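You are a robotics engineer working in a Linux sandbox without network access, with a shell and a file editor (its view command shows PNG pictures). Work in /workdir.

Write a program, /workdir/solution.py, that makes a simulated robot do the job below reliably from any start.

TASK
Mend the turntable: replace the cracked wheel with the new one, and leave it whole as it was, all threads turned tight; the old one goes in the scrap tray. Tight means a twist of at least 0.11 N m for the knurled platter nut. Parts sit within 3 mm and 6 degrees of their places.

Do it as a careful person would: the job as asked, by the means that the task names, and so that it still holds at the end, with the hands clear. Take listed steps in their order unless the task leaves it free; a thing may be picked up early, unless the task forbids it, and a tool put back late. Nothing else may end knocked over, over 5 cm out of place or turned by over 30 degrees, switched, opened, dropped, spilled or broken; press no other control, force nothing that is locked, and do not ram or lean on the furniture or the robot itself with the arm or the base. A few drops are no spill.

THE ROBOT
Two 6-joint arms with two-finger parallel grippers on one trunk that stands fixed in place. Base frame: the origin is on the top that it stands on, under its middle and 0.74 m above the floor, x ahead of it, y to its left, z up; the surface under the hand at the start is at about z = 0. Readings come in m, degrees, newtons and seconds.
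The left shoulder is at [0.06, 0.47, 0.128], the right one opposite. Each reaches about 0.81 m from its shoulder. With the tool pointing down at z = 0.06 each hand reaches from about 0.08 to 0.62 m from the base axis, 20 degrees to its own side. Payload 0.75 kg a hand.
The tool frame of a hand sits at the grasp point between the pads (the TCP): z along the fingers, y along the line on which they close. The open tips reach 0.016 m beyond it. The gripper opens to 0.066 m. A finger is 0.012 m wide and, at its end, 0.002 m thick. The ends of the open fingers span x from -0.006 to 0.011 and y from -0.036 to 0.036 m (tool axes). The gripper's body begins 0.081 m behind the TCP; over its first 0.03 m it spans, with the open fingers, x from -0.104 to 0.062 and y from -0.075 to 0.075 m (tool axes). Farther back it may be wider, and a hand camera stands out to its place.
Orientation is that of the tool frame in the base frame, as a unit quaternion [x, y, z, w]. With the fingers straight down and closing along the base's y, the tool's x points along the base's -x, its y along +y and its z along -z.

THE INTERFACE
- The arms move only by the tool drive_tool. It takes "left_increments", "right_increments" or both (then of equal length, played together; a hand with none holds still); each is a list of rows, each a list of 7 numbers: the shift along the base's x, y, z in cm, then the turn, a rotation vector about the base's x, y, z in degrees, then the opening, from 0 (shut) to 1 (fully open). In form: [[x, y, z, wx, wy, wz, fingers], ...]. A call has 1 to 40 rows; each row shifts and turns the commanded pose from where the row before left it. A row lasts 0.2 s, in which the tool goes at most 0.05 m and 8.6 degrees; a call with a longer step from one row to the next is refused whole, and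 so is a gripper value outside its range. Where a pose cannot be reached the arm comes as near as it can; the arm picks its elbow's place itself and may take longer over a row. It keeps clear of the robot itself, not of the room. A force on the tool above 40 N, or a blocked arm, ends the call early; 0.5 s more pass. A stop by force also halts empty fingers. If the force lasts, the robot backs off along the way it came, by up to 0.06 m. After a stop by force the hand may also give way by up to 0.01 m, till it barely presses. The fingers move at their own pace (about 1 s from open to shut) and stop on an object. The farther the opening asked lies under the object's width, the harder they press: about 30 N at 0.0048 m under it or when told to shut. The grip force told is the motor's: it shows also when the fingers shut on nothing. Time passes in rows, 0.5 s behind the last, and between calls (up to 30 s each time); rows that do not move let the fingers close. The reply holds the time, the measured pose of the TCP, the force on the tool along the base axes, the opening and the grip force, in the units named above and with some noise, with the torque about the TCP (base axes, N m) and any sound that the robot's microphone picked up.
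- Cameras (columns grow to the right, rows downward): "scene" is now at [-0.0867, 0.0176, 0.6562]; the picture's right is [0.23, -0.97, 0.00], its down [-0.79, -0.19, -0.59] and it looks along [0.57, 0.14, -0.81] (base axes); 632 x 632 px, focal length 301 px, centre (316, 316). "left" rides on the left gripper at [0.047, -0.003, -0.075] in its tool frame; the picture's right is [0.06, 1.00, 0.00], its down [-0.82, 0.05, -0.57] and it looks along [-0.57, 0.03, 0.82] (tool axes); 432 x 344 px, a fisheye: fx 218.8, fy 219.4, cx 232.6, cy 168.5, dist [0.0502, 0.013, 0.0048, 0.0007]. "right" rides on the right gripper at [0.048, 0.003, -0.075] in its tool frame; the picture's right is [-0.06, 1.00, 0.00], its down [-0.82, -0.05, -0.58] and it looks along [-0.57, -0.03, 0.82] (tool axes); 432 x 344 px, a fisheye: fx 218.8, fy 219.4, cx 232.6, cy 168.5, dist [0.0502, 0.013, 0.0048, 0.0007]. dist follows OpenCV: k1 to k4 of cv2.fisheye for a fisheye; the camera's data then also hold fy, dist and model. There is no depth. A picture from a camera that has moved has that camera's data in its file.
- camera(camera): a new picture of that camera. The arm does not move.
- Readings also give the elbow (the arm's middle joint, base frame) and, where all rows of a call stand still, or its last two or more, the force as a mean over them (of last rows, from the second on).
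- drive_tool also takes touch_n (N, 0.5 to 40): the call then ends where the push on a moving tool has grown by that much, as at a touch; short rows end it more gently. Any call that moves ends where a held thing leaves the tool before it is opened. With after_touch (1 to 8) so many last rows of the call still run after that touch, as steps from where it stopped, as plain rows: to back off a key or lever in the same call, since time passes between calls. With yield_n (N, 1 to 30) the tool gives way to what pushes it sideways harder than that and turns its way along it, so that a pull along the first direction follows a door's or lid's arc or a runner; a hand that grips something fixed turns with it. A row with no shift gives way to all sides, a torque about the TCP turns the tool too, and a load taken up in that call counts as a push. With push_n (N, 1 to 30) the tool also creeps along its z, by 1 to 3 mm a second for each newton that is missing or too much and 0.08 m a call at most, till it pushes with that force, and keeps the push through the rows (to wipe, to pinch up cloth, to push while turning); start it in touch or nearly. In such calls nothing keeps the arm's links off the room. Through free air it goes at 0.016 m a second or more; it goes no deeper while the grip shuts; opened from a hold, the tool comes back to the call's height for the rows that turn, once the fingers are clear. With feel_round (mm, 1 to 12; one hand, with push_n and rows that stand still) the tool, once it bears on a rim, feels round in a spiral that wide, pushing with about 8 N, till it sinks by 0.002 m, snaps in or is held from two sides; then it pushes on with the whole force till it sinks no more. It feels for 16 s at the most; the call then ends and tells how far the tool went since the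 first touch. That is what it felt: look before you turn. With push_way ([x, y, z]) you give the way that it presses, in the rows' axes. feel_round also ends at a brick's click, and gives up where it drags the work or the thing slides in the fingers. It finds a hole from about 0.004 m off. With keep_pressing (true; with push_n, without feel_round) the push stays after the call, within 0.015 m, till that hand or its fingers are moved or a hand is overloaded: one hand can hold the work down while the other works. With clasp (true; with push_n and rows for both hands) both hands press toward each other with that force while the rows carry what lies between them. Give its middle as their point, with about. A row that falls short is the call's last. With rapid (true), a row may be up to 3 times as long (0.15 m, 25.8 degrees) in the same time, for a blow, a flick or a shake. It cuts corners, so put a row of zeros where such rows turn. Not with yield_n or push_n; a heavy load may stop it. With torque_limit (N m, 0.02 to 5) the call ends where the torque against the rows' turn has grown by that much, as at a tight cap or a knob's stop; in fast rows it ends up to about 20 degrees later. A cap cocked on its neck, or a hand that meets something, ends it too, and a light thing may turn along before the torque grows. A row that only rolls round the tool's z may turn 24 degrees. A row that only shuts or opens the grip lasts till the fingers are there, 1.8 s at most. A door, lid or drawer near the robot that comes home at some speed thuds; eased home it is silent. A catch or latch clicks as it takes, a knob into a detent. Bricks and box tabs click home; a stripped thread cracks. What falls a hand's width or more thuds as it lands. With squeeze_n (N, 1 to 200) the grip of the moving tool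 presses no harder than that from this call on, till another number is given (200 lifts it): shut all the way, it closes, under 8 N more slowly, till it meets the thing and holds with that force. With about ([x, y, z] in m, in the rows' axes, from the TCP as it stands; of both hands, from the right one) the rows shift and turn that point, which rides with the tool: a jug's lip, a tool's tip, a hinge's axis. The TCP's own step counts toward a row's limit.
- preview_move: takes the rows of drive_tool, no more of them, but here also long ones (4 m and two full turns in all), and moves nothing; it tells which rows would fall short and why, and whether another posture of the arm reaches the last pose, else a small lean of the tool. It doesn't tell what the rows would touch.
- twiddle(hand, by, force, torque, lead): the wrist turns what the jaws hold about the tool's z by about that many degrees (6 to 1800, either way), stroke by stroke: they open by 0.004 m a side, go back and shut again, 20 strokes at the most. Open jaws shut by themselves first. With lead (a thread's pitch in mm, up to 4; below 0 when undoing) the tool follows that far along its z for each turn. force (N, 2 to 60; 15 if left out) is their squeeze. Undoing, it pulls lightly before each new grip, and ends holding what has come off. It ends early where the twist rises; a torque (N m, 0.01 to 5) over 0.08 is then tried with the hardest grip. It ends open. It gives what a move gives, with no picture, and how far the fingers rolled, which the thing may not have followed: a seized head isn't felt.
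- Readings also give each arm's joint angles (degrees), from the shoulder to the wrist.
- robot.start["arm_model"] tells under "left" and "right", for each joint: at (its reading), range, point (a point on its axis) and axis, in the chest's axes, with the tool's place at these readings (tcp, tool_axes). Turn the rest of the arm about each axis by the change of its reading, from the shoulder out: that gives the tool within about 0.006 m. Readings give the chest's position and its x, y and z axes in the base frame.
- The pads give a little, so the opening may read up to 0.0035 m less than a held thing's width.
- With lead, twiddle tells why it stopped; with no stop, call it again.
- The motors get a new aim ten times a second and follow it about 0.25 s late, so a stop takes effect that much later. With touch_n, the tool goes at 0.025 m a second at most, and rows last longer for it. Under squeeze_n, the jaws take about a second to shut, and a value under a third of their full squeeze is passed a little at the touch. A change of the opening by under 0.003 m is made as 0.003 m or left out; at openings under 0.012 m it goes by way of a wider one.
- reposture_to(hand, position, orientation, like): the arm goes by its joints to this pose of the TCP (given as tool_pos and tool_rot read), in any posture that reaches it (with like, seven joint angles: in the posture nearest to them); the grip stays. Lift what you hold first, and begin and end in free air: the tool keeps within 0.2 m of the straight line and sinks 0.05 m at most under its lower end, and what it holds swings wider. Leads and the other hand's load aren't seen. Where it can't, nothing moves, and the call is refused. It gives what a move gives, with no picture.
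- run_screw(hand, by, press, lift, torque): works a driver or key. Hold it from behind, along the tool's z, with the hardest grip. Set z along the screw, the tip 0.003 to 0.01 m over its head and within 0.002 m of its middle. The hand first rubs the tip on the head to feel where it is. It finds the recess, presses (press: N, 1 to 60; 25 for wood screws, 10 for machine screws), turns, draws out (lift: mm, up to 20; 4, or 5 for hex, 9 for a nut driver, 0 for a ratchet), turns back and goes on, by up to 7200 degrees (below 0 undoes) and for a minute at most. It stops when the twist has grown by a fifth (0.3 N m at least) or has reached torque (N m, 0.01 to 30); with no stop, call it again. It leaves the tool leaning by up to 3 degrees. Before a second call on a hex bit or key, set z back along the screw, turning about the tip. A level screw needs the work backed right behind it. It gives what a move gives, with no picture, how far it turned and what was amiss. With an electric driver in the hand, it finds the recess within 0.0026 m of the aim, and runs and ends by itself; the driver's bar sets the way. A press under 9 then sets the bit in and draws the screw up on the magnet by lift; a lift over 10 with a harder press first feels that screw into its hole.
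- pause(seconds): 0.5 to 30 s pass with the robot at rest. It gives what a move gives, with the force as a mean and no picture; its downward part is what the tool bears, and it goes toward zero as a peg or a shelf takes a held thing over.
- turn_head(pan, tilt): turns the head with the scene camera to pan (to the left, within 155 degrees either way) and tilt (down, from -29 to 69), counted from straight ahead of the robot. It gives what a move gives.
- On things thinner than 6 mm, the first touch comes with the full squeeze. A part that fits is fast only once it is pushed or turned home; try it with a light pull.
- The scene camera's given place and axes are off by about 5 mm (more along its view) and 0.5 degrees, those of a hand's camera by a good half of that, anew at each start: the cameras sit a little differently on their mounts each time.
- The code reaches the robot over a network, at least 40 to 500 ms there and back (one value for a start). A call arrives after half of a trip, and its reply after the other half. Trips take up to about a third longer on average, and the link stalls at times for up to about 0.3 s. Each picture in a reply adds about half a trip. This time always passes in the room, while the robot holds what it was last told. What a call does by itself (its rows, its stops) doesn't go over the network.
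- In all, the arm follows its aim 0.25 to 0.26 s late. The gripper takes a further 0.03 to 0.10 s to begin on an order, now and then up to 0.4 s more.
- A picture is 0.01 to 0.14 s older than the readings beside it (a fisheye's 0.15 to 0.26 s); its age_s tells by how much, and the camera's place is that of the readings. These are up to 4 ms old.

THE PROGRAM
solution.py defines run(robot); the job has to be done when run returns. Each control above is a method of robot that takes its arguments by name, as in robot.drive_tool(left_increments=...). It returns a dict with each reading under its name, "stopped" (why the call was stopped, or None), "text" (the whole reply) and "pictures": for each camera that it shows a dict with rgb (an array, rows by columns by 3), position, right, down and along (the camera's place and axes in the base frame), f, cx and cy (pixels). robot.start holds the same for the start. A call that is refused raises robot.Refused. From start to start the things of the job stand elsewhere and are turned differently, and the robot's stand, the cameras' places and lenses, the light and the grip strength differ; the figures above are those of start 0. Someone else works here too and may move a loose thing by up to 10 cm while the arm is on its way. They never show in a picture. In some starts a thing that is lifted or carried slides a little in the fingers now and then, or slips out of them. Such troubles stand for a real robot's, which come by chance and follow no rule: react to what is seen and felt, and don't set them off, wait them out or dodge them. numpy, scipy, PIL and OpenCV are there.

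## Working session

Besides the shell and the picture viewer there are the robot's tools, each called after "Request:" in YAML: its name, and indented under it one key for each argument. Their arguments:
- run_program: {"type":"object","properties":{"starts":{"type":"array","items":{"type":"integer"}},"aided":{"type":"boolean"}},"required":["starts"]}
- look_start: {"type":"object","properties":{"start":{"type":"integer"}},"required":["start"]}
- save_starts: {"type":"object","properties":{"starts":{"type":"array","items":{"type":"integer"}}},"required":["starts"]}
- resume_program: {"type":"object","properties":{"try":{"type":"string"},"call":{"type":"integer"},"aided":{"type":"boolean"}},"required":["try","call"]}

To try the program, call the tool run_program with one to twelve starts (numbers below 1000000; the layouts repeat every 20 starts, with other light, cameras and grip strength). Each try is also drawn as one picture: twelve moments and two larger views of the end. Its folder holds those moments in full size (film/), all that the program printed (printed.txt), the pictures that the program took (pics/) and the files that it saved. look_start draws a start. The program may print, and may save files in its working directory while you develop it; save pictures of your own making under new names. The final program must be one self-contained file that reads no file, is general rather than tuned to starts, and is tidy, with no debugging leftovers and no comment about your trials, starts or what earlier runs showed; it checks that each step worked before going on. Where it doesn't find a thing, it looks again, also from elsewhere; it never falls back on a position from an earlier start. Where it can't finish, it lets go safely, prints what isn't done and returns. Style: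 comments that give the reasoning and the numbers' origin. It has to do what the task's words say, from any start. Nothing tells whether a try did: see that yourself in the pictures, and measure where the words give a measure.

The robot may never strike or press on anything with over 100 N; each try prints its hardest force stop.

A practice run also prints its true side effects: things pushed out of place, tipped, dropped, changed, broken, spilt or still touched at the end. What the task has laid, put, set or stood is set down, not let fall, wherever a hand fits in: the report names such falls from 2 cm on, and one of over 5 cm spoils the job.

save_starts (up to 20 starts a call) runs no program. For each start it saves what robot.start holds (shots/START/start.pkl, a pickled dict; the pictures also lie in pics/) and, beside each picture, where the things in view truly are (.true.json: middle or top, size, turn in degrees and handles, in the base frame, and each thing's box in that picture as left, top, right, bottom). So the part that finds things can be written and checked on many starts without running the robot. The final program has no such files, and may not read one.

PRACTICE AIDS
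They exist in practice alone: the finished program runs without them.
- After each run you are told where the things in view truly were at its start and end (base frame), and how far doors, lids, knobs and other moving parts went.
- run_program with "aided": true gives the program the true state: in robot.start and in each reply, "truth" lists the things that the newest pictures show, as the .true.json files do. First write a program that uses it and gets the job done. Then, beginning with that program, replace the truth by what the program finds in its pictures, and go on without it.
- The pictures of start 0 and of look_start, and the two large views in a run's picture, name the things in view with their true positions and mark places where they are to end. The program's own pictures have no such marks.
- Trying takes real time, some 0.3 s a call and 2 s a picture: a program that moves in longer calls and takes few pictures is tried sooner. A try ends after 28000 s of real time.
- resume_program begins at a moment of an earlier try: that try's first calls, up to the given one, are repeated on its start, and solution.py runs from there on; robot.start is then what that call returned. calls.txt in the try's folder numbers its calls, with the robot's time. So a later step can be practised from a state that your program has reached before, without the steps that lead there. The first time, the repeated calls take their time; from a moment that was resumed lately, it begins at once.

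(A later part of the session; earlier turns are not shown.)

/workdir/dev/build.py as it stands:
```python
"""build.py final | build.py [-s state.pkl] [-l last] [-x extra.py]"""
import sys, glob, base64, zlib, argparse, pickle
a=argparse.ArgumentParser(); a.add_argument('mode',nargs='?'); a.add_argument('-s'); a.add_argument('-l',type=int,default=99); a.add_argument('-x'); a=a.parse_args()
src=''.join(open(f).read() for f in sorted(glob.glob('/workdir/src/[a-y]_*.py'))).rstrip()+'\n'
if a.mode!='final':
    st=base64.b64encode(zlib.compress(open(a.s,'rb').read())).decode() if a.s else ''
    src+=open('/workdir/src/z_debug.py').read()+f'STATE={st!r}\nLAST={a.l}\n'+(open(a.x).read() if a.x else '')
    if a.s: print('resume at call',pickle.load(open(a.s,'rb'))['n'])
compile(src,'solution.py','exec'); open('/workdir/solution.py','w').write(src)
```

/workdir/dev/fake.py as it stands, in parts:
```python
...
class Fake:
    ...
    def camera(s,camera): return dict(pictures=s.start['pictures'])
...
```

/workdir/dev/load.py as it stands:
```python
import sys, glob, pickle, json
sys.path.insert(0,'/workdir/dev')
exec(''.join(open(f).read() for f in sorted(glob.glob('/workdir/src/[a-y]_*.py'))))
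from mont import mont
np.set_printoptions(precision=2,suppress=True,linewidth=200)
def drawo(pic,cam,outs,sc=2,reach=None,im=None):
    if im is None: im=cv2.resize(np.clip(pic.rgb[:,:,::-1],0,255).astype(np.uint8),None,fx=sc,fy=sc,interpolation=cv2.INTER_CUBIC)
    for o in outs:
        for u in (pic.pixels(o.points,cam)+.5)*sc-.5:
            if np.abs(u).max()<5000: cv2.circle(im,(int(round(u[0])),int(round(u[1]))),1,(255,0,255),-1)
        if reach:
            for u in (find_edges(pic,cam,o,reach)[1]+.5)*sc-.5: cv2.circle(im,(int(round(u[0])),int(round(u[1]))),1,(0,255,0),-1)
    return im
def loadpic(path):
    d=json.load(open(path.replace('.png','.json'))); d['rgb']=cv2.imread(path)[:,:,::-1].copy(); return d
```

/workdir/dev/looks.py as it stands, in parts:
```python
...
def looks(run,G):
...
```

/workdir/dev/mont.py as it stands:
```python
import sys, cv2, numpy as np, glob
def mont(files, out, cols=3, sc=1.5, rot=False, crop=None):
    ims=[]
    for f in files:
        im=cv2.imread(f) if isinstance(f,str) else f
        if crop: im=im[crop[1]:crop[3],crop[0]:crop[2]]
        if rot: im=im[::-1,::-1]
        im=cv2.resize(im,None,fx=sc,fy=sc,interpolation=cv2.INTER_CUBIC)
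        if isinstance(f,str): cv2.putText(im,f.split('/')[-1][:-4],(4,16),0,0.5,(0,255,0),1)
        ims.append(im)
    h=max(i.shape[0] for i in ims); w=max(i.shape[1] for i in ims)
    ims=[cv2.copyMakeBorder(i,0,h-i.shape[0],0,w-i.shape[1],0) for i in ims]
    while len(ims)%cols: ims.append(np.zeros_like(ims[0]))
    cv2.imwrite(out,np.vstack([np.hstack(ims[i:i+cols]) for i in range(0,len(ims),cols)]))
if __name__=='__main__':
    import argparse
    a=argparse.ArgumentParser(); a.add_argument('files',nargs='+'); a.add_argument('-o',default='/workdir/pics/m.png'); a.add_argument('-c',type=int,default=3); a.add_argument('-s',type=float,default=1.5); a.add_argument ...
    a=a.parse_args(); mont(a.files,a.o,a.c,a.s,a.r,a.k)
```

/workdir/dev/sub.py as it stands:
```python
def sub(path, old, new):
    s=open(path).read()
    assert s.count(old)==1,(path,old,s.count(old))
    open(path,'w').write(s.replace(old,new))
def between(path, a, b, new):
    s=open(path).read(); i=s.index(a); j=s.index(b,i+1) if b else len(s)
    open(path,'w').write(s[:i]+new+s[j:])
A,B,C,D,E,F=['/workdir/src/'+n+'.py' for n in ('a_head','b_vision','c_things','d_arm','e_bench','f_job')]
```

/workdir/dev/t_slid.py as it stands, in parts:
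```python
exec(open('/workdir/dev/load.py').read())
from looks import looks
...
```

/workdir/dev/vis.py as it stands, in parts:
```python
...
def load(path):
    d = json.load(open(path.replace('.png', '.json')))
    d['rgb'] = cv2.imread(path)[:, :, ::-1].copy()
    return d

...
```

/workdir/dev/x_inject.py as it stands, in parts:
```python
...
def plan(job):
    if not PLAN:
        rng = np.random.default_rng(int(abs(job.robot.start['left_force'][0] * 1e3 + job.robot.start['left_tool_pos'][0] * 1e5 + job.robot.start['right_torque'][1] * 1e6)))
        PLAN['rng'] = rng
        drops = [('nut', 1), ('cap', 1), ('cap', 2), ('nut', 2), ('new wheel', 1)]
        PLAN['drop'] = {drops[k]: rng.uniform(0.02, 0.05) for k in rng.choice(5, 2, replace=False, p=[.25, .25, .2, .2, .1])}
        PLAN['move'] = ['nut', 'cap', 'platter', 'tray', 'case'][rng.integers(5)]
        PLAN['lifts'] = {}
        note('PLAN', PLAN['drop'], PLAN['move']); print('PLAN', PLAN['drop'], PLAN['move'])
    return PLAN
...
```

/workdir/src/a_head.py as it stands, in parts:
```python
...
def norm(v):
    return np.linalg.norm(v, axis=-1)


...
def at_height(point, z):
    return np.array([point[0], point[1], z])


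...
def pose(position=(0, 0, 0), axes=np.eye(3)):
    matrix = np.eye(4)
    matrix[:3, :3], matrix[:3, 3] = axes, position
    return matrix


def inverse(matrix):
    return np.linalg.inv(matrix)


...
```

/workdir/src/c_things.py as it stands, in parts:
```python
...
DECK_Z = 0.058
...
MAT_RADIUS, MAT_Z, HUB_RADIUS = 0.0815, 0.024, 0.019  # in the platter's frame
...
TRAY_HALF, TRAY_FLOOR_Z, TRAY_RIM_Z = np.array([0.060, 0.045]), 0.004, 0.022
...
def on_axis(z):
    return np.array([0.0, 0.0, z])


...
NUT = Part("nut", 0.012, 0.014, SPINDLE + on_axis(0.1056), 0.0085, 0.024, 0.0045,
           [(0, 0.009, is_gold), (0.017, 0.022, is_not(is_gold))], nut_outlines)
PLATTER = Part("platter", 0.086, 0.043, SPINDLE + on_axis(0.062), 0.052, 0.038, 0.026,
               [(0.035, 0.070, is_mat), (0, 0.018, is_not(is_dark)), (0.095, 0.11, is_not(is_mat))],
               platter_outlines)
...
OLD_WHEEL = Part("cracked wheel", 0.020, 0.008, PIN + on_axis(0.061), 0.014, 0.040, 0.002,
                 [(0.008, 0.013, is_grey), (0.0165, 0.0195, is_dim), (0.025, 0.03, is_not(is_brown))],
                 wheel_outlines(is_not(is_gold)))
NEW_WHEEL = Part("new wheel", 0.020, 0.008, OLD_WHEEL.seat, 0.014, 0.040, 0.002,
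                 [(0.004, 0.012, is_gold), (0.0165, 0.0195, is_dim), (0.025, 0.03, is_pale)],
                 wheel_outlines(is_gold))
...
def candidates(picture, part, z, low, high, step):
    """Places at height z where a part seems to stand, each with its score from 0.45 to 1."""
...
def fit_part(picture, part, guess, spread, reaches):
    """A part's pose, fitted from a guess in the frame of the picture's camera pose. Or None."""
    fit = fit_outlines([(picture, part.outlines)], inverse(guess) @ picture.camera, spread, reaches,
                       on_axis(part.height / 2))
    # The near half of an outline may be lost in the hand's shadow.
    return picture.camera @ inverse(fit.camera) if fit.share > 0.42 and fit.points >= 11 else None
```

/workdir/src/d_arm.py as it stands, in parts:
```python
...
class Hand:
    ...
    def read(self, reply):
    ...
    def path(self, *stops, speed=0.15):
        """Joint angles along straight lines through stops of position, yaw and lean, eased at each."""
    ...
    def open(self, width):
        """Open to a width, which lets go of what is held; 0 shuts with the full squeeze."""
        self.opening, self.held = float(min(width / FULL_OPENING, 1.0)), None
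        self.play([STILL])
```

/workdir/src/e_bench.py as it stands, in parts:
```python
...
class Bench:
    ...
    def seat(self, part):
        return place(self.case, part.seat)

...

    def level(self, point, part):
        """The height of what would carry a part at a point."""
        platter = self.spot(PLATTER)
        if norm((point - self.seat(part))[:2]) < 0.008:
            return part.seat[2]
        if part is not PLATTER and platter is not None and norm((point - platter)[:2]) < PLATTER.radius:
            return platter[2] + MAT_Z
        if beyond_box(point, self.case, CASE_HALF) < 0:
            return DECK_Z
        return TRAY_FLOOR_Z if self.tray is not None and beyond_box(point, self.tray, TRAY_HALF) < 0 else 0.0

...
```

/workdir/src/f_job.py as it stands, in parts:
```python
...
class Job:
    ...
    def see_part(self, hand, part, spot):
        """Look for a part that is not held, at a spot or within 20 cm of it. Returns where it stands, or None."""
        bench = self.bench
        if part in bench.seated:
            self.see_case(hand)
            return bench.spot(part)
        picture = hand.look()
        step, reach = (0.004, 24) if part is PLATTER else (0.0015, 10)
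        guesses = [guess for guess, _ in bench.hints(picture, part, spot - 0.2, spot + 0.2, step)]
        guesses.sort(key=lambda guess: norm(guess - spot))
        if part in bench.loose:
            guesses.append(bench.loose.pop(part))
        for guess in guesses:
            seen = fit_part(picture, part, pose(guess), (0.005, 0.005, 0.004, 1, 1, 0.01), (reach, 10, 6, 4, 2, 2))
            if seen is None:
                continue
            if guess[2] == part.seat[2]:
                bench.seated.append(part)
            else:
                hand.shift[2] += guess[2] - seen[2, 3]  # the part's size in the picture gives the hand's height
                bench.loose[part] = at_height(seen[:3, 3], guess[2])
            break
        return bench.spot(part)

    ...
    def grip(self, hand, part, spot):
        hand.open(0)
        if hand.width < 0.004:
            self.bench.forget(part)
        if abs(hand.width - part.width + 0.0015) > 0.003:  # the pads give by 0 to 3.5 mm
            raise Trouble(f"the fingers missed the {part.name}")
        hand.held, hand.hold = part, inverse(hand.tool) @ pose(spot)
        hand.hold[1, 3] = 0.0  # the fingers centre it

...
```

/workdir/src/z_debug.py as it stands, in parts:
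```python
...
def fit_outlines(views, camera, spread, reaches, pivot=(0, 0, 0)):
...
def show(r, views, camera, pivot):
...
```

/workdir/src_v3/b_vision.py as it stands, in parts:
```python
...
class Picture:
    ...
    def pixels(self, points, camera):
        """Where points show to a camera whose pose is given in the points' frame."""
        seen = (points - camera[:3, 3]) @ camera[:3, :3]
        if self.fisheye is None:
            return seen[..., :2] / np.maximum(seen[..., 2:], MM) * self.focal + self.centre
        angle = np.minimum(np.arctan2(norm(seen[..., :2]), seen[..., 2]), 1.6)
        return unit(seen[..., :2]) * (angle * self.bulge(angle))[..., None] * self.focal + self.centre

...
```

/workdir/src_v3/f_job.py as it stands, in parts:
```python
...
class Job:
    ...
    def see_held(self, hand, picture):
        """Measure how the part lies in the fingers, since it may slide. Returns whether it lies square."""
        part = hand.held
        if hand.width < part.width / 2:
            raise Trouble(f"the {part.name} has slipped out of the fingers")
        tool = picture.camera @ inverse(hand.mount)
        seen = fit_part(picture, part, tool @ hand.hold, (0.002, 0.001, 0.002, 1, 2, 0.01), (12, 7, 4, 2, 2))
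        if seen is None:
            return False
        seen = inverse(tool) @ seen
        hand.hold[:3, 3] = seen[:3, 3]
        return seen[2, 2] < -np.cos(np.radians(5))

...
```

View /workdir/pics/m.png

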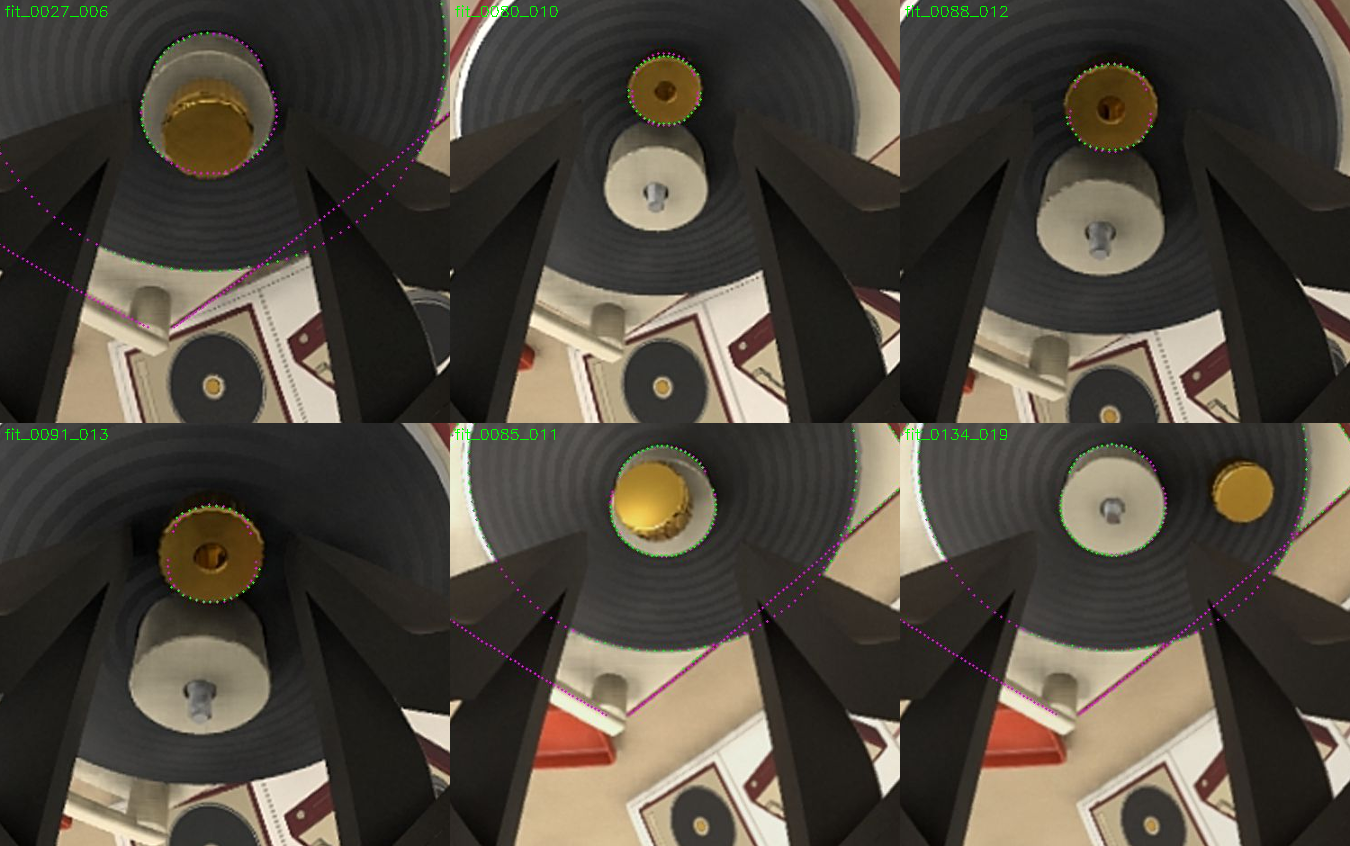

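```bash
cd /workdir && for s in 3708 4015; do echo == $s; awk '/INJECT drop \(.cap/{s=1} s' runs/020_start$s/trace.txt | grep "TRUTH wheel cap\|TROUBLE\|=====\|held .* cap\|part cap\|grip/open\|proud" | sed -E 's/ +/ /g; s/\[ /[/g' | cut -c1-140 | head -42; done; echo; grep -h "held True nut" runs/019_*/trace.txt | sed -E 's/\[ +/[/g; s/ +/ /g' | awk '{print $6}' | tr '\n' ' '; echo; grep -h " dz " runs/01[89]_*/trace.txt | awk '{print $NF}' | sort -n | awk '{a[NR]=$1} END{print a[1],a[3],a[10],a[int(NR/2)],a[NR-10],a[NR-3],a[NR],NR}'
```

```text
== 3708
TROUBLE the cap has slipped out of the fingers ['remove_cap', 'park', 'set_down', 'travel', 'arrive', 'drive', 'play2']
 TRUTH wheel cap (0.324, 0.138, 0.065) -80.0 88
 part cap [324.25 138.86 58. ] in tool [-40.03 -6.73 131.24] dz 2.6
 part cap [322.09 139.29 58. ] in tool [0.25 -1.11 51.55] dz 1.3
 part cap [322.05 139.19 58. ] in tool [1.42 -0.26 19.99] dz 0.4
 203 331.4 L grip/open/play2 n=1 p=[318.2 129.9 76.3] F=[-0.1, 0.3, 0.3] Tz=0.01 w=12.8 q6=-107.6 
 TRUTH wheel cap (0.321, 0.137, 0.077) -74.0 88
 held True cap [1.63 0.17 19.41] tilt [1.13 -0.08] off seat [-25.23 11.3 -0.44]
 TRUTH wheel cap (0.365, 0.07, 0.087) 47.0 88
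 held True cap [-0.28 0.31 24.18] tilt [0.7 -0.15] off seat [-22.02 96.13 4.61]
===== 4 scrap_wheel call 221
 TRUTH wheel cap (0.364, 0.071, 0.065) 47.0 88
 230 372.3 L grip/open/play2 n=1 p=[286.5 124. 80.2] F=[-1.4, 2.5, 1.5] Tz=-0.03 w=37.7 q6=-160.3 
 258 417.8 R grip/open/play2 n=1 p=[276.6 -4.6 76.5] F=[0.5, 1.6, 9.0] Tz=0.12 w=38.9 q6=-2.0 
===== 5 fit_wheel call 278
 293 461.4 R grip/open/play2 n=1 p=[261.3 -229.3 18.4] F=[1.8, 2.1, 0.0] Tz=0.05 w=38.4 q6=28.2 
 326 509.9 L grip/open/play2 n=1 p=[267.7 -15.9 77.6] F=[0.2, -1.3, 7.0] Tz=-0.04 w=38.9 q6=-37.5 
 proud -0.1
 proud -0.1
 proud -0.1
 proud -0.1
===== 6 fit_cap call 348
 part cap [362.1 72.16 58. ] in tool [7.59 0.03 50.58] dz -2.4
 part cap [363.09 71.23 58. ] in tool [0.4 0.01 38.29] dz -1.0
 part cap
TROUBLE the cap is not where it was ['fit_cap', 'fetch', 'take', 'reach_round', 'see']
 part cap [361.51 72.73 58. ] in tool [-40.12 -4.07 130.84] dz -0.7
 part cap [363.69 70.52 58. ] in tool [-1.52 -0.16 53.95] dz 1.9
 part cap [362.87 71.4 58. ] in tool [3.45 0.52 35.17] dz -1.0
 part cap [364.93 69.76 58. ] in tool [-1.26 0.36 25.23] dz 2.4
 386 590.1 L grip/open/play2 n=1 p=[364. 61.4 75.5] F=[3.0, -4.0, 0.7] Tz=0.0 w=12.8 q6=11.5 
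 TRUTH wheel cap (0.361, 0.07, 0.074) 49.0 89
 held True cap [0.64 0.2 19.62] tilt [0.13 0.13] off seat [-19.12 93.98 -3.84]
 TRUTH wheel cap (0.293, 0.129, 0.098) -126.0 91
 TRUTH wheel cap (0.293, 0.128, 0.091) -126.0 91
 proud 2.1
TROUBLE stopped in row 4 (left hand): the force on the tool passed its limit at 40 N (the readings are from after the stop); the commanded p
 TRUTH wheel cap (0.3, 0.473, 0.229) 81.0 80
 held True cap [-3.82 1.21 20.62] tilt [-0.39 0.36] off seat [-224.38 -257.41 140.58]
 TRUTH wheel cap (0.297, 0.126, 0.111) -136.0 82
 TRUTH wheel cap (0.297, 0.126, 0.1) -136.0 82
 proud -5.4
== 4015
TROUBLE the cap has slipped out of the fingers ['remove_cap', 'park', 'set_down', 'travel', 'arrive', 'drive', 'play2']
 TRUTH wheel cap (0.289, 0.329, 0.065) -91.0 88
 part cap [288.6 335.35 58. ] in tool [-35.77 1.27 135.09] dz 2.9
 part cap [289.77 334.74 58. ] in tool [1.09 -1.03 51.38] dz 1.3
 part cap [290.69 334.77 58. ] in tool [0.23 0.91 20.28] dz 0.8
 142 213.8 L grip/open/play2 n=1 p=[293.9 330. 76.2] F=[1.8, -1.0, 2.9] Tz=-0.01 w=14.2 q6=6.6 
 TRUTH wheel cap (0.29, 0.329, 0.079) -91.0 87
 held True cap [3.22 0.63 18.33] tilt [-0.39 0.28] off seat [-17.73 40.06 2.72]
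 TRUTH wheel cap (0.338, 0.301, 0.084) -142.0 87
 held True cap [1.2 1.71 22.63] tilt [-0.41 0.42] off seat [-20.98 97.31 3.95]
===== 4 scrap_wheel call 161
 TRUTH wheel cap (0.339, 0.302, 0.065) -142.0 88
 170 253.5 L grip/open/play2 n=1 p=[248.4 341.1 80.4] F=[-3.8, 2.3, 7.0] Tz=0.01 w=37.9 q6=158.7 
===== 5 fit_wheel call 190
 202 299.9 L grip/open/play2 n=1 p=[350. 58.1 18.8] F=[1.0, -1.9, 2.3] Tz=0.05 w=38.9 q6=-3.5 
 proud -0.1
 proud -0.1
 proud -0.1
 proud -0.1
===== 6 fit_cap call 226
 part cap [338.86 306.64 58. ] in tool [5.38 -1.98 52.83] dz -1.1
 part cap [338.98 306.56 58. ] in tool [2.01 0.25 38.57] dz -1.1
 part cap [339.5 305.72 58. ] in tool [1.15 0.58 23.47] dz -0.6
 238 353.2 L grip/open/play2 n=1 p=[339.7 301.3 76.4] F=[1.2, 0.7, 1.6] Tz=0.02 w=13.9 q6=-43.5 
 TRUTH wheel cap (0.341, 0.3, 0.079) -143.0 87
 held True cap [0.11 0.21 17.32] tilt [0.7 -0.32] off seat [-21.61 98.13 2.29]
 TRUTH wheel cap (0.25, 0.335, 0.096) 54.0 86
 TRUTH wheel cap (0.252, 0.336, 0.086) 53.0 85
 proud 5.9
TROUBLE stopped in row 4 (left hand): the force on the tool passed its limit at 40 N (the readings are from after the stop); the commanded p
 TRUTH wheel cap (0.308, 0.465, 0.22) -80.0 128
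 held False cap [0.11 0.21 17.32] tilt None off seat [-138.49 -23.03 138.89]
 TRUTH wheel cap (0.409, 0.472, 0.03) 1.0 129
 held False cap [0.11 0.21 17.32] tilt None off seat [-203.43 49.78 -51.45]
 TRUTH wheel cap (0.407, 0.459, 0.005) -6.0 180
 part cap [405.32 464.28 0. ] in tool [18.11 0.96 50.18] dz -0.6
 part cap [405.09 464.84 0. ] in tool [0.99 -0.39 40.26] dz 1.6
 part cap [405.71 462.51 0. ] in tool [4.42 -1.81 17.2 ] dz -3.2
 299 451.6 L grip/open/play2 n=1 p=[407. 460.2 20.9] F=[-0.7, 0.1, 3.8] Tz=0.0 w=12.7 q6=79.5 ['stops so far: 1, the hardest at 40 N']
 TRUTH wheel cap (0.408, 0.459, 0.018) -5.0 179
 held True cap [1.51 -0.09 17.15] tilt [-0.44 -0.25] off seat [-188.04 57.95 -56.64]
 TRUTH wheel cap (0.249, 0.337, 0.096) 41.0 179

16.35] 17.82] 15.34] 16.81] 20.69] 24.7 24.79] 24.67] 17.52] 18.18] 18.79] 17.77] 17.86] 14.16] 15.34] 20.63] 19.46] 19.41] 19.33] 16.57] 16.81] 15.75] 16.98] 20.22] 18.48] 18.31] 14.87] 16.03] 21.97] 20.01] 19.95] 19.71] 15.95] 17.37] 17.53] 16.44] 16.4 16.22] 15.11] 16.2 21.51] 19.98] 19.66] 19.76] 15.35] 16.96] 19.87] 18.5 18.44] 18.19] 16.09] 17.23] 20.6 19.76] 19.56] 14.66] 15.85] 21.77] 20.39] 20.06] 
-5.3 -5.2 -3.8 -0.1 3.0 4.3 4.6 621
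```

```bash
cd /workdir && cat dev/looks.py; grep -n "cam left" runs/020_start2409/trace.txt | head -12; head -5 runs/020_start2409/calls.txt; ls runs/020_start2409/pics | head -30 | tr '\n' ' '
```

```text
"""pairs Hand.look records of a run with its picture files"""
import re,glob,pickle,os
def looks(run,G):
    L=pickle.load(open(f'/workdir/runs/{run}/looks.pkl','rb'))
    cams=[(int(m[1]),m[2],m[3]) for m in (re.match(r'\s*(\d+) cam (\w+) (\S*)',l) for l in open(f'/workdir/runs/{run}/trace.txt')) if m]
    files=[f for f in sorted(glob.glob(f'/workdir/runs/{run}/pics/*.png'),key=lambda f:int(os.path.basename(f).split('_')[0])) if not os.path.basename(f).startswith('000_')]
    # align from the end for resumed runs
    for off in range(len(files)-len(cams)+1):
        if all(f.endswith(f'_{c[1]}.png') for f,c in zip(files[off:],cams)) and (off==0 and cams[0][0]<8 or len(files)-len(cams)-off in (0,2)): break
    out={}
    for (n,side,who),f in zip(cams,files[off:]):
        if n in L:
            d=dict(L[n]); p=G['Picture'](G['loadpic'](f),d['gains']); p.camera=d['camera'].copy()
            np=G['np'];cv2=G['cv2']
            for corners in G['on_fingers'](G['FINGER_COVER'],d['width']):
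                border=np.linspace(corners,np.roll(corners,-1,axis=0),6,axis=1).reshape(-1,3)
                border=[np.round(p.pixels(border,d['mount'])).astype(np.int32)]
                cv2.fillPoly(p.clear,border,0); cv2.polylines(p.clear,border,True,0,3)
            d.update(pic=p,file=f,who=who); out[n]=d
    return out
14:   7 cam left logged/prepare/calibrate
16:   9 cam left logged/prepare/calibrate
18:  11 cam left logged/prepare/calibrate
33:  21 cam left remove_nut/unscrew/see_case
41:  25 cam left reach_round/see_part/see_case
47:  27 cam left reach_round/see_part/see_case
85:  60 cam left remove_nut/park/fetch
111:  76 cam left is_seated/locate/see_part
118:  80 cam left take/reach_round/see_part
125:  84 cam left take/reach_round/see_part
132:  88 cam left take/reach_round/see_part
138:  91 cam left take/reach_round/see_part
1 1.2 s turn_head
2 4.2 s drive_tool
3 6.1 s drive_tool
4 6.3 s camera
5 8.5 s reposture_to
000_left.json 000_left.png 000_right.json 000_right.png 000_scene.json 000_scene.png 005_scene.json 005_scene.png 008_left.json 008_left.png 011_left.json 011_left.png 013_left.json 013_left.png 016_right.json 016_right.png 019_right.json 019_right.png 021_right.json 021_right.png 025_left.json 025_left.png 030_left.json 030_left.png 032_left.json 032_left.png 075_left.json 075_left.png 089_scene.json 089_scene.png 
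```

```bash
cd /workdir && cat > /tmp/v.py <<'E'
exec(open('/workdir/dev/load.py').read())
from looks import looks
ims=[]
def crop(d,pt,r=34):
    p=d['pic']; u=p.pixels(np.array(pt),p.camera).round().astype(int)
    im=np.clip(p.rgb[:,:,::-1],0,255).astype(np.uint8)[max(u[1]-r,0):u[1]+r,max(u[0]-r,0):u[0]+r]
    return cv2.resize(im,(272,272),interpolation=cv2.INTER_CUBIC),u
import re
def parts(run,name):
    n=None
    for l in open(f'/workdir/runs/{run}/trace.txt'):
        m=re.match(r'\s*(\d+) cam',l)
        if m: n=int(m[1])
        m=re.match(r'\s+part '+name+r' \[([^\]]*)\]',l)
        if m: yield n,np.array(m[1].split(),float)/1000
for run,name,sel in (('020_start2409','nut',[3,5]),('020_start3708','cap',slice(2,None)),('020_start4015','cap',slice(2,None)),('019_start2204','cap',slice(-3,None))):
    L=looks(run,globals()); P=list(parts(run,name)); P=[P[i] for i in sel] if isinstance(sel,list) else P[sel][:9]
    for n,s in P:
        im,u=crop(L[n],s+[0,0,.006]); cv2.putText(im,f'{run[-4:]} {n}',(3,14),0,.5,(0,255,0),1); ims.append(im)
        if name=='nut': print(n,L[n]['pic'].rgb[u[1]-34:u[1]-16:1,u[0]].round().astype(int).tolist())
mont(ims[:24],'pics/m.png',6,.8)
E
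python3 /tmp/v.py
```

```text
80 [[41, 41, 40], [38, 40, 39], [34, 33, 34], [30, 29, 29], [29, 28, 28], [26, 27, 26], [26, 26, 25], [27, 25, 22], [19, 17, 9], [24, 20, 10], [23, 17, 5], [23, 14, 0], [83, 65, 27], [123, 97, 46], [109, 82, 30], [98, 71, 21], [92, 68, 20], [93, 68, 21]]
88 [[25, 25, 24], [25, 25, 24], [25, 24, 23], [21, 21, 21], [19, 20, 20], [23, 22, 20], [18, 16, 12], [17, 14, 7], [19, 15, 6], [19, 15, 7], [18, 14, 5], [17, 11, 0], [23, 14, 0], [73, 54, 22], [90, 67, 24], [81, 59, 17], [78, 56, 16], [80, 57, 19]]
```

View /workdir/pics/m.png

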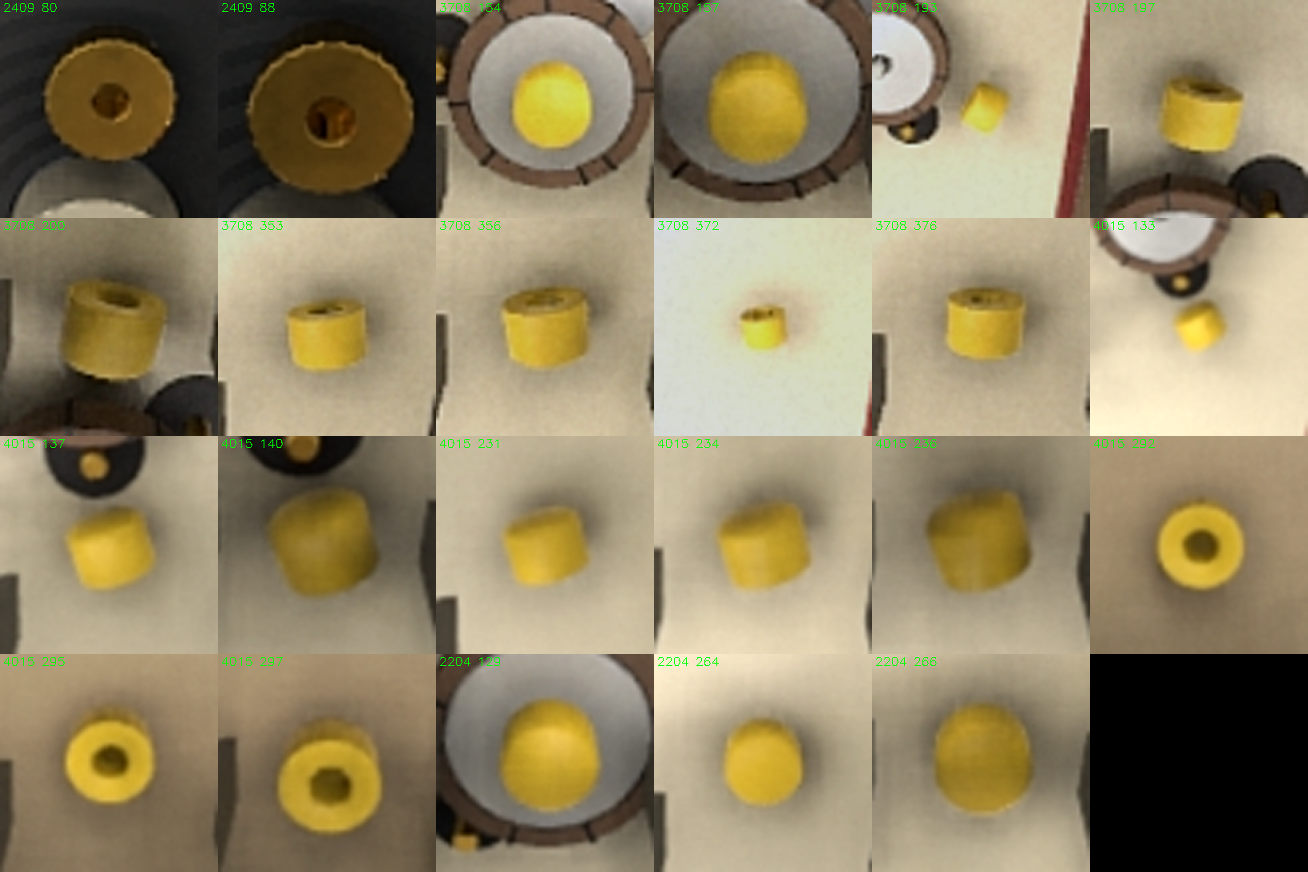

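```bash
cd /workdir && python3 - <<'E'
import sys; sys.path.insert(0,'dev')
from sub import *
sub(E,'''        platter = self.spot(PLATTER)
        if norm((point - self.seat(part))[:2]) < 0.008:
            return part.seat[2]
        if part is not PLATTER and platter is not None and norm((point - platter)[:2]) < PLATTER.radius:
            return platter[2] + MAT_Z
''','''        if self.on_pin(point, part):
            return part.seat[2]
        for other in (PLATTER, OLD_WHEEL, NEW_WHEEL):
            spot = self.spot(other)
            if spot is not None and other.radius > part.radius and norm((point - spot)[:2]) < other.radius:
                return spot[2] + min(other.height, MAT_Z)
''')
sub(E,'''    def level(self, point, part):
''','''    def on_pin(self, point, part):
        """Whether a point is at a part's pin, as nearly as a look from afar can tell."""
        return norm((point - self.seat(part))[:2]) < 0.012

    def level(self, point, part):
''')
sub(F,'''            seen = fit_part(picture, part, pose(guess), (0.005, 0.005, 0.004, 1, 1, 0.01), (reach, 10, 6, 4, 2, 2))
            if seen is None:
                continue
            if guess[2] == part.seat[2]:
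                bench.seated.append(part)
            else:
                hand.shift[2] += guess[2] - seen[2, 3]  # the part's size in the picture gives the hand's height
                bench.loose[part] = at_height(seen[:3, 3], guess[2])
''','''            # The part's size in the picture gives the hand's height, but on the dark mat its foot does not show.
            on_mat = guess[2] > 0.02 and guess[2] != DECK_Z and not bench.on_pin(guess, part)
            spread = (0.005, 0.005, 0.0002 if on_mat else 0.004, 1, 1, 0.01)
            seen = fit_part(picture, part, pose(guess), spread, (reach, 10, 6, 4, 2, 2))
            if seen is None or abs(guess[2] - seen[2, 3]) > 0.012:
                continue
            if bench.on_pin(guess, part):
                bench.seated.append(part)
            else:
                hand.shift[2] += guess[2] - seen[2, 3]
                bench.loose[part] = at_height(seen[:3, 3], guess[2])
''')
sub(F,"        if hand.width < 0.004:\n","        if hand.width < part.width / 2:\n")
E
cat > /tmp/v.py <<'E'
exec(open('/workdir/dev/load.py').read())
from looks import looks
import re
def parts(run,name):
    n=None
    for l in open(f'/workdir/runs/{run}/trace.txt'):
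        m=re.match(r'\s*(\d+) cam',l)
        if m: n=int(m[1])
        m=re.match(r'\s+part '+name+r' \[([^\]]*)\].*dz (\S+)',l)
        if m: yield n,np.array(m[1].split(),float)/1000,float(m[2])/1000
for run in ('020_start2409','020_start3913','020_start3505','020_start3708'):
    L=looks(run,globals()); dz0=0
    for n,s,dz in list(parts(run,'nut')):
        if abs(s[2]-.086)<1e-4 and n<115:
            p=L[n]['pic']; p.camera[2,3]-=dz0
            c=candidates(p,NUT,.086,s-.05,s+.05,.0015); g=min(c,key=lambda c:norm(c[0]-s))[0] if c else s
            f=fit_outlines([(p,NUT.outlines)],inverse(pose(g))@p.camera,(.005,.005,.0002,1,1,.01),(10,10,6,4,2,2),on_axis(.007))
            print(run,n,g*1000,(p.camera@inverse(f.camera))[:3,3]*1000,f.points,round(f.share,2))
        dz0=dz
E
python3 /tmp/v.py
```

```text
020_start2409 76 [311.93 259.06  86.  ] [310.43 260.12  86.01] 21 0.57
020_start2409 80 [312.41 259.65  86.  ] [311.67 260.44  86.01] 19 0.51
020_start2409 84 [312.87 259.45  86.  ] [311.65 260.15  86.01] 17 0.46
020_start2409 88 [313.   259.78  86.  ] [311.81 260.35  86.01] 18 0.49
020_start2409 91 [312.69 259.74  86.  ] [311.33 260.47  86.04] 21 0.57
020_start2409 104 [312.13 259.74  86.  ] [311.84 260.04  86.  ] 19 0.51
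020_start2409 107 [312.57 259.52  86.  ] [311.6  260.    86.01] 16 0.43
020_start2409 109 [312.22 259.76  86.  ] [310.85 260.82  86.  ] 22 0.59
020_start3913 76 [275.6  204.71  86.  ] [274.85 206.15  86.01] 20 0.54
020_start3913 80 [277.01 204.81  86.  ] [276.35 205.76  86.  ] 18 0.49
020_start3913 83 [277.31 205.09  86.  ] [276.33 205.74  86.01] 19 0.51
020_start3913 98 [275.16 204.5   86.  ] [274.29 205.79  86.01] 21 0.57
020_start3913 103 [277.55 205.17  86.  ] [276.57 205.31  86.  ] 19 0.51
020_start3913 106 [276.9  204.64  86.  ] [276.04 205.41  86.02] 16 0.43
020_start3913 110 [276.86 205.98  86.  ] [275.19 206.49  86.01] 20 0.54
020_start3505 78 [265.05 223.73  86.  ] [265.12 223.61  85.96] 30 0.81
020_start3505 82 [265.46 223.11  86.  ] [265.44 223.74  85.97] 22 0.59
020_start3505 85 [266.   223.96  86.  ] [265.49 224.18  85.94] 21 0.57
020_start3708 77 [250.71  73.08  86.  ] [249.98  74.09  86.01] 21 0.57
020_start3708 81 [251.54  73.7   86.  ] [250.78  73.8   85.99] 22 0.59
020_start3708 84 [251.99  73.53  86.  ] [251.39  73.55  85.99] 20 0.54
020_start3708 86 [251.91  73.23  86.  ] [250.34  73.25  86.  ] 21 0.57
```

```bash
cd /workdir && python3 - <<'E'
import sys; sys.path.insert(0,'dev')
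from sub import *
sub(F,'''            on_mat = guess[2] > 0.02 and guess[2] != DECK_Z and not bench.on_pin(guess, part)
''','''            on_mat = guess[2] not in (0.0, TRAY_FLOOR_Z, DECK_Z, part.seat[2])
''')
E
cat > dev/lint.py <<'E'
import ast,glob,collections
src=''.join(open(f).read() for f in sorted(glob.glob('/workdir/src/[a-y]_*.py')))
t=ast.parse(src); use=collections.Counter(); defs=[]
for n in ast.walk(t):
    if isinstance(n,ast.Name): 
        if isinstance(n.ctx,ast.Load): use[n.id]+=1
        else: defs.append(n.id)
    elif isinstance(n,ast.Attribute):
        if isinstance(n.ctx,ast.Load): use[n.attr]+=1
        else: defs.append(n.attr)
    elif isinstance(n,(ast.FunctionDef,ast.ClassDef)): defs.append(n.name)
    elif isinstance(n,ast.alias): defs.append(n.asname or n.name)
print('unused',sorted({d for d in defs if not use[d]}))
for f in ast.walk(t):
    if isinstance(f,ast.FunctionDef):
        L={n.id for n in ast.walk(f) if isinstance(n,ast.Name) and isinstance(n.ctx,ast.Load)}
        S={n.id for n in ast.walk(f) if isinstance(n,ast.Name) and isinstance(n.ctx,ast.Store)}|{a.arg for a in f.args.args}
        if S-L-{'_','self'}: print(f.name,S-L-{'_','self'})
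print('long',[(i+1,len(l)) for i,l in enumerate(src.split('\n')) if len(l)>120], src.count('\n'))
E
python3 dev/lint.py
python3 - <<'E'
s=open('/workdir/dev/x_inject.py').read()
s=s.replace("PLAN['drop'] = {drops[k]: rng.uniform(0.02, 0.05) for k in rng.choice(5, 2, replace=False, p=[.25, .25, .2, .2, .1])}","PLAN['drop'] = {}")
s=s.replace("['nut', 'cap', 'platter', 'tray', 'case'][rng.integers(5)]","['cap', 'platter', 'none'][rng.integers(3)]")
open('/workdir/dev/x_move.py','w').write(s)
E
python3 dev/build.py -x dev/x_move.py
```

```text
unused ['_', '__init__', 'run']
deck_outlines {'eye'}
tray_outlines {'eye'}
long [(760, 121)] 1622
```

Request:
run_program:
  starts: [2001,2409,5000,5104,5207,5310,5412,5514,5615,5716,5818,5919]
  aided: true

```text
start 2001: the program ran to its end; ended at 979 s after 581 calls; force stops 0; side effects: none; picture: runs/021_start2001/film.png
truly, at the start (base frame, m): turntable case middle [0.215, 0.178, 0.057], turned -61.0 degrees; new wheel middle [0.151, -0.075, 0.004], turned 104.0 degrees; platter middle [0.203, 0.201, 0.084], turned -61.0 degrees; knurled platter nut middle [0.203, 0.201, 0.113], turned -61.0 degrees; scrap tray top [0.275, -0.165, 0.004], turned 114.0 degrees; scrap tray middle [0.275, -0.165, 0.011], turned 114.0 degrees; service leaflet middle [0.503, 0.102, 0.133], turned -92.0 degrees
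truly, at the end (base frame, m): turntable case middle [0.215, 0.178, 0.057], turned -61.0 degrees; platter middle [0.203, 0.2, 0.084], turned -60.0 degrees; knurled platter nut middle [0.203, 0.201, 0.113], turned -12.0 degrees; cracked wheel middle [0.272, -0.166, 0.008], turned 83.0 degrees; scrap tray top [0.275, -0.165, 0.004], turned 114.0 degrees; scrap tray middle [0.275, -0.165, 0.011], turned 114.0 degrees; service leaflet middle [0.503, 0.102, 0.133], turned -92.0 degrees
PLAN {} cap
The nut is tight; the wrist read 0.25 N m.
END 581

start 2409: the program ran to its end; ended at 870 s after 586 calls; force stops 0; side effects: none; picture: runs/021_start2409/film.png
truly, at the start (base frame, m): turntable case middle [0.343, 0.222, 0.057], turned -79.0 degrees; new wheel middle [0.321, 0.017, 0.004], turned -163.0 degrees; platter middle [0.338, 0.248, 0.084], turned -79.0 degrees; knurled platter nut middle [0.338, 0.248, 0.113], turned -79.0 degrees; scrap tray top [0.439, -0.084, 0.004], turned -99.0 degrees; scrap tray middle [0.439, -0.084, 0.011], turned -99.0 degrees
truly, at the end (base frame, m): turntable case middle [0.342, 0.223, 0.057], turned -79.0 degrees; platter middle [0.337, 0.248, 0.084], turned -80.0 degrees; knurled platter nut middle [0.337, 0.248, 0.113], turned 12.0 degrees; cracked wheel middle [0.439, -0.085, 0.008], turned -54.0 degrees; scrap tray top [0.439, -0.084, 0.004], turned -99.0 degrees; service leaflet middle [0.602, 0.214, 0.133], turned -92.0 degrees
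PLAN {} platter
The nut is tight; the wrist read 0.21 N m.
END 586

start 5000: the program ran to its end; ended at 926 s after 618 calls; force stops 0; side effects: none; picture: runs/021_start5000/film.png
truly, at the start (base frame, m): turntable case middle [0.259, 0.189, 0.057], turned -43.0 degrees; new wheel middle [0.234, -0.153, 0.004], turned 145.0 degrees; platter middle [0.24, 0.206, 0.084], turned -43.0 degrees; knurled platter nut middle [0.24, 0.206, 0.113], turned -43.0 degrees; scrap tray top [0.419, -0.113, 0.004], turned -56.0 degrees; scrap tray middle [0.419, -0.113, 0.011], turned -56.0 degrees
truly, at the end (base frame, m): turntable case middle [0.258, 0.19, 0.057], turned -43.0 degrees; platter middle [0.239, 0.208, 0.084], turned -43.0 degrees; knurled platter nut middle [0.239, 0.208, 0.113], turned 2.0 degrees; cracked wheel middle [0.42, -0.123, 0.008], turned -15.0 degrees; scrap tray top [0.423, -0.118, 0.004], turned -55.0 degrees; scrap tray middle [0.423, -0.118, 0.011], turned -55.0 degrees
PLAN {} cap
The nut is tight; the wrist read 0.21 N m.
END 618

start 5104: the program ran to its end; ended at 792 s after 584 calls; force stops 0; side effects: none; picture: runs/021_start5104/film.png
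truly, at the start (base frame, m): turntable case middle [0.292, 0.24, 0.057], turned -67.0 degrees; new wheel middle [0.324, 0.006, 0.004], turned 137.0 degrees; platter middle [0.282, 0.264, 0.084], turned -67.0 degrees; knurled platter nut middle [0.282, 0.264, 0.113], turned -67.0 degrees; scrap tray top [0.391, -0.161, 0.004], turned 106.0 degrees; scrap tray middle [0.391, -0.161, 0.011], turned 106.0 degrees
truly, at the end (base frame, m): turntable case middle [0.292, 0.24, 0.057], turned -68.0 degrees; platter middle [0.282, 0.264, 0.084], turned -67.0 degrees; knurled platter nut middle [0.282, 0.265, 0.113], turned 24.0 degrees; cracked wheel middle [0.386, -0.159, 0.008], turned 1.0 degrees; scrap tray top [0.392, -0.16, 0.004], turned 106.0 degrees; scrap tray middle [0.392, -0.16, 0.011], turned 106.0 degrees
PLAN {} cap
Trouble in fit_cap: the cap is not where it was
The nut is tight; the wrist read 0.21 N m.
END 584

start 5207: the program ran to its end; ended at 903 s after 649 calls; force stops 0; side effects: none; picture: runs/021_start5207/film.png
truly, at the start (base frame, m): turntable case middle [0.184, 0.233, 0.057], turned -73.0 degrees; new wheel middle [0.162, -0.102, 0.004], turned 145.0 degrees; platter middle [0.176, 0.258, 0.084], turned -73.0 degrees; knurled platter nut middle [0.176, 0.258, 0.113], turned -73.0 degrees; scrap tray top [0.301, -0.107, 0.004], turned -99.0 degrees; scrap tray middle [0.301, -0.107, 0.011], turned -99.0 degrees; service leaflet middle [0.492, 0.028, 0.133], turned -86.0 degrees
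truly, at the end (base frame, m): turntable case middle [0.183, 0.233, 0.057], turned -73.0 degrees; platter middle [0.175, 0.258, 0.084], turned -75.0 degrees; knurled platter nut middle [0.176, 0.258, 0.113], turned -3.0 degrees; cracked wheel middle [0.301, -0.104, 0.008], turned -57.0 degrees; scrap tray top [0.301, -0.107, 0.004], turned -99.0 degrees; scrap tray middle [0.301, -0.107, 0.011], turned -99.0 degrees
PLAN {} platter
The nut is tight; the wrist read 0.24 N m.
END 649

start 5310: the program ran to its end; ended at 790 s after 587 calls; force stops 0; side effects: none; picture: runs/021_start5310/film.png
truly, at the start (base frame, m): turntable case middle [0.361, 0.172, 0.057], turned -52.0 degrees; new wheel middle [0.174, -0.09, 0.004], turned -147.0 degrees; platter middle [0.346, 0.192, 0.084], turned -52.0 degrees; knurled platter nut middle [0.346, 0.192, 0.113], turned -52.0 degrees; scrap tray top [0.372, -0.207, 0.004], turned 119.0 degrees; scrap tray middle [0.372, -0.207, 0.011], turned 119.0 degrees; service leaflet middle [0.675, 0.055, 0.133], turned -91.0 degrees
truly, at the end (base frame, m): turntable case middle [0.361, 0.172, 0.057], turned -52.0 degrees; platter middle [0.345, 0.192, 0.084], turned -53.0 degrees; knurled platter nut middle [0.345, 0.192, 0.113], turned 13.0 degrees; cracked wheel middle [0.371, -0.209, 0.008], turned -48.0 degrees; scrap tray top [0.372, -0.207, 0.004], turned 119.0 degrees; scrap tray middle [0.372, -0.207, 0.011], turned 119.0 degrees
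PLAN {} none
The nut is tight; the wrist read 0.25 N m.
END 587

start 5412: the program ran to its end; ended at 839 s after 569 calls; force stops 0; side effects: none; picture: runs/021_start5412/film.png
truly, at the start (base frame, m): turntable case middle [0.274, 0.234, 0.057], turned -123.0 degrees; new wheel middle [0.145, -0.079, 0.004], turned 171.0 degrees; platter middle [0.288, 0.256, 0.084], turned -123.0 degrees; knurled platter nut middle [0.288, 0.256, 0.113], turned -123.0 degrees; scrap tray top [0.27, -0.024, 0.004], turned -11.0 degrees; service leaflet middle [0.587, 0.222, 0.133], turned -94.0 degrees
truly, at the end (base frame, m): turntable case middle [0.273, 0.235, 0.057], turned -123.0 degrees; platter middle [0.287, 0.256, 0.084], turned -118.0 degrees; knurled platter nut middle [0.287, 0.256, 0.113], turned -40.0 degrees; cracked wheel middle [0.27, -0.023, 0.008], turned -27.0 degrees; scrap tray top [0.27, -0.024, 0.004], turned -11.0 degrees; service leaflet middle [0.587, 0.222, 0.133], turned -94.0 degrees
PLAN {} platter
The nut is tight; the wrist read 0.20 N m.
END 569

start 5514: the program ran to its end; ended at 995 s after 631 calls; force stops 0; side effects: none; picture: runs/021_start5514/film.png
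truly, at the start (base frame, m): turntable case middle [0.219, 0.142, 0.057], turned -103.0 degrees; new wheel middle [0.287, -0.155, 0.004], turned -105.0 degrees; platter middle [0.225, 0.167, 0.084], turned -103.0 degrees; knurled platter nut middle [0.225, 0.167, 0.113], turned -103.0 degrees; scrap tray top [0.417, -0.111, 0.004], turned -70.0 degrees; scrap tray middle [0.417, -0.111, 0.011], turned -70.0 degrees; service leaflet middle [0.644, 0.123, 0.133], turned -88.0 degrees
truly, at the end (base frame, m): turntable case middle [0.219, 0.142, 0.057], turned -103.0 degrees; platter middle [0.224, 0.167, 0.084], turned -105.0 degrees; knurled platter nut middle [0.224, 0.167, 0.113], turned 3.0 degrees; cracked wheel middle [0.416, -0.109, 0.008], turned 109.0 degrees; scrap tray top [0.417, -0.11, 0.004], turned -70.0 degrees; scrap tray middle [0.417, -0.11, 0.011], turned -70.0 degrees
PLAN {} platter
Trouble in fit_platter: the platter is not where it was
The nut is tight; the wrist read 0.23 N m.
END 631

start 5615: the program ran to its end; ended at 819 s after 548 calls; force stops 0; side effects: none; picture: runs/021_start5615/film.png
truly, at the start (base frame, m): turntable case middle [0.252, 0.259, 0.057], turned -126.0 degrees; new wheel middle [0.349, 0.059, 0.004], turned 92.0 degrees; platter middle [0.267, 0.28, 0.084], turned -126.0 degrees; knurled platter nut middle [0.267, 0.28, 0.113], turned -126.0 degrees; scrap tray top [0.181, -0.021, 0.004], turned -24.0 degrees; service leaflet middle [0.58, 0.194, 0.133], turned -83.0 degrees
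truly, at the end (base frame, m): turntable case middle [0.252, 0.259, 0.057], turned -125.0 degrees; platter middle [0.267, 0.281, 0.084], turned -119.0 degrees; knurled platter nut middle [0.267, 0.281, 0.113], turned -128.0 degrees; cracked wheel middle [0.176, -0.017, 0.008], turned -7.0 degrees; scrap tray top [0.176, -0.018, 0.004], turned -24.0 degrees; service leaflet middle [0.58, 0.194, 0.133], turned -83.0 degrees
PLAN {} cap
The nut is tight; the wrist read 0.21 N m.
END 548

start 5716: the program ran to its end; ended at 859 s after 596 calls; force stops 0; side effects: none; picture: runs/021_start5716/film.png
truly, at the start (base frame, m): turntable case middle [0.18, 0.015, 0.057], turned -95.0 degrees; new wheel middle [0.123, -0.186, 0.004], turned 3.0 degrees; platter middle [0.182, 0.041, 0.084], turned -95.0 degrees; knurled platter nut middle [0.182, 0.041, 0.113], turned -95.0 degrees; scrap tray top [0.301, -0.26, 0.004], turned 111.0 degrees; service leaflet middle [0.45, 0.112, 0.133], turned -103.0 degrees; scrap tray middle [0.301, -0.26, 0.011], turned 111.0 degrees
truly, at the end (base frame, m): turntable case middle [0.18, 0.015, 0.057], turned -95.0 degrees; platter middle [0.182, 0.041, 0.084], turned -94.0 degrees; knurled platter nut middle [0.182, 0.041, 0.113], turned 2.0 degrees; cracked wheel middle [0.299, -0.259, 0.008], turned 110.0 degrees; scrap tray top [0.301, -0.26, 0.004], turned 111.0 degrees; scrap tray middle [0.301, -0.26, 0.011], turned 111.0 degrees; service leaflet middle [0.45, 0.112, 0.133], turned -103.0 degrees
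PLAN {} platter
Trouble in fit_platter: the platter is not where it was
The nut is tight; the wrist read 0.21 N m.
END 596

start 5818: the program ran to its end; ended at 838 s after 557 calls; force stops 0; side effects: none; picture: runs/021_start5818/film.png
truly, at the start (base frame, m): turntable case middle [0.248, 0.111, 0.057], turned -65.0 degrees; new wheel middle [0.445, 0.053, 0.004], turned 56.0 degrees; platter middle [0.237, 0.135, 0.084], turned -65.0 degrees; knurled platter nut middle [0.237, 0.135, 0.113], turned -65.0 degrees; scrap tray top [0.357, -0.174, 0.004], turned -112.0 degrees; scrap tray middle [0.357, -0.174, 0.011], turned -112.0 degrees; service leaflet middle [0.64, 0.113, 0.133], turned -98.0 degrees
truly, at the end (base frame, m): turntable case middle [0.247, 0.112, 0.057], turned -65.0 degrees; platter middle [0.236, 0.136, 0.084], turned -65.0 degrees; knurled platter nut middle [0.236, 0.136, 0.113], turned -11.0 degrees; cracked wheel middle [0.355, -0.174, 0.008], turned -95.0 degrees; scrap tray top [0.357, -0.174, 0.004], turned -112.0 degrees; scrap tray middle [0.357, -0.174, 0.011], turned -112.0 degrees
PLAN {} none
The nut is tight; the wrist read 0.22 N m.
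END 557

start 5919: the program ran to its end; ended at 879 s after 596 calls; force stops 0; side effects: none; picture: runs/021_start5919/film.png
truly, at the start (base frame, m): turntable case middle [0.295, 0.174, 0.057], turned -65.0 degrees; new wheel middle [0.231, -0.171, 0.004], turned -114.0 degrees; platter middle [0.284, 0.198, 0.084], turned -65.0 degrees; knurled platter nut middle [0.284, 0.198, 0.113], turned -65.0 degrees; scrap tray top [0.349, -0.095, 0.004], turned -143.0 degrees; scrap tray middle [0.349, -0.095, 0.011], turned -143.0 degrees
truly, at the end (base frame, m): turntable case middle [0.295, 0.174, 0.057], turned -65.0 degrees; platter middle [0.284, 0.198, 0.084], turned -65.0 degrees; knurled platter nut middle [0.284, 0.198, 0.113], turned 43.0 degrees; cracked wheel middle [0.349, -0.094, 0.008], turned 38.0 degrees; scrap tray top [0.349, -0.094, 0.004], turned -143.0 degrees
PLAN {} platter
The nut is tight; the wrist read 0.24 N m.
END 596
```

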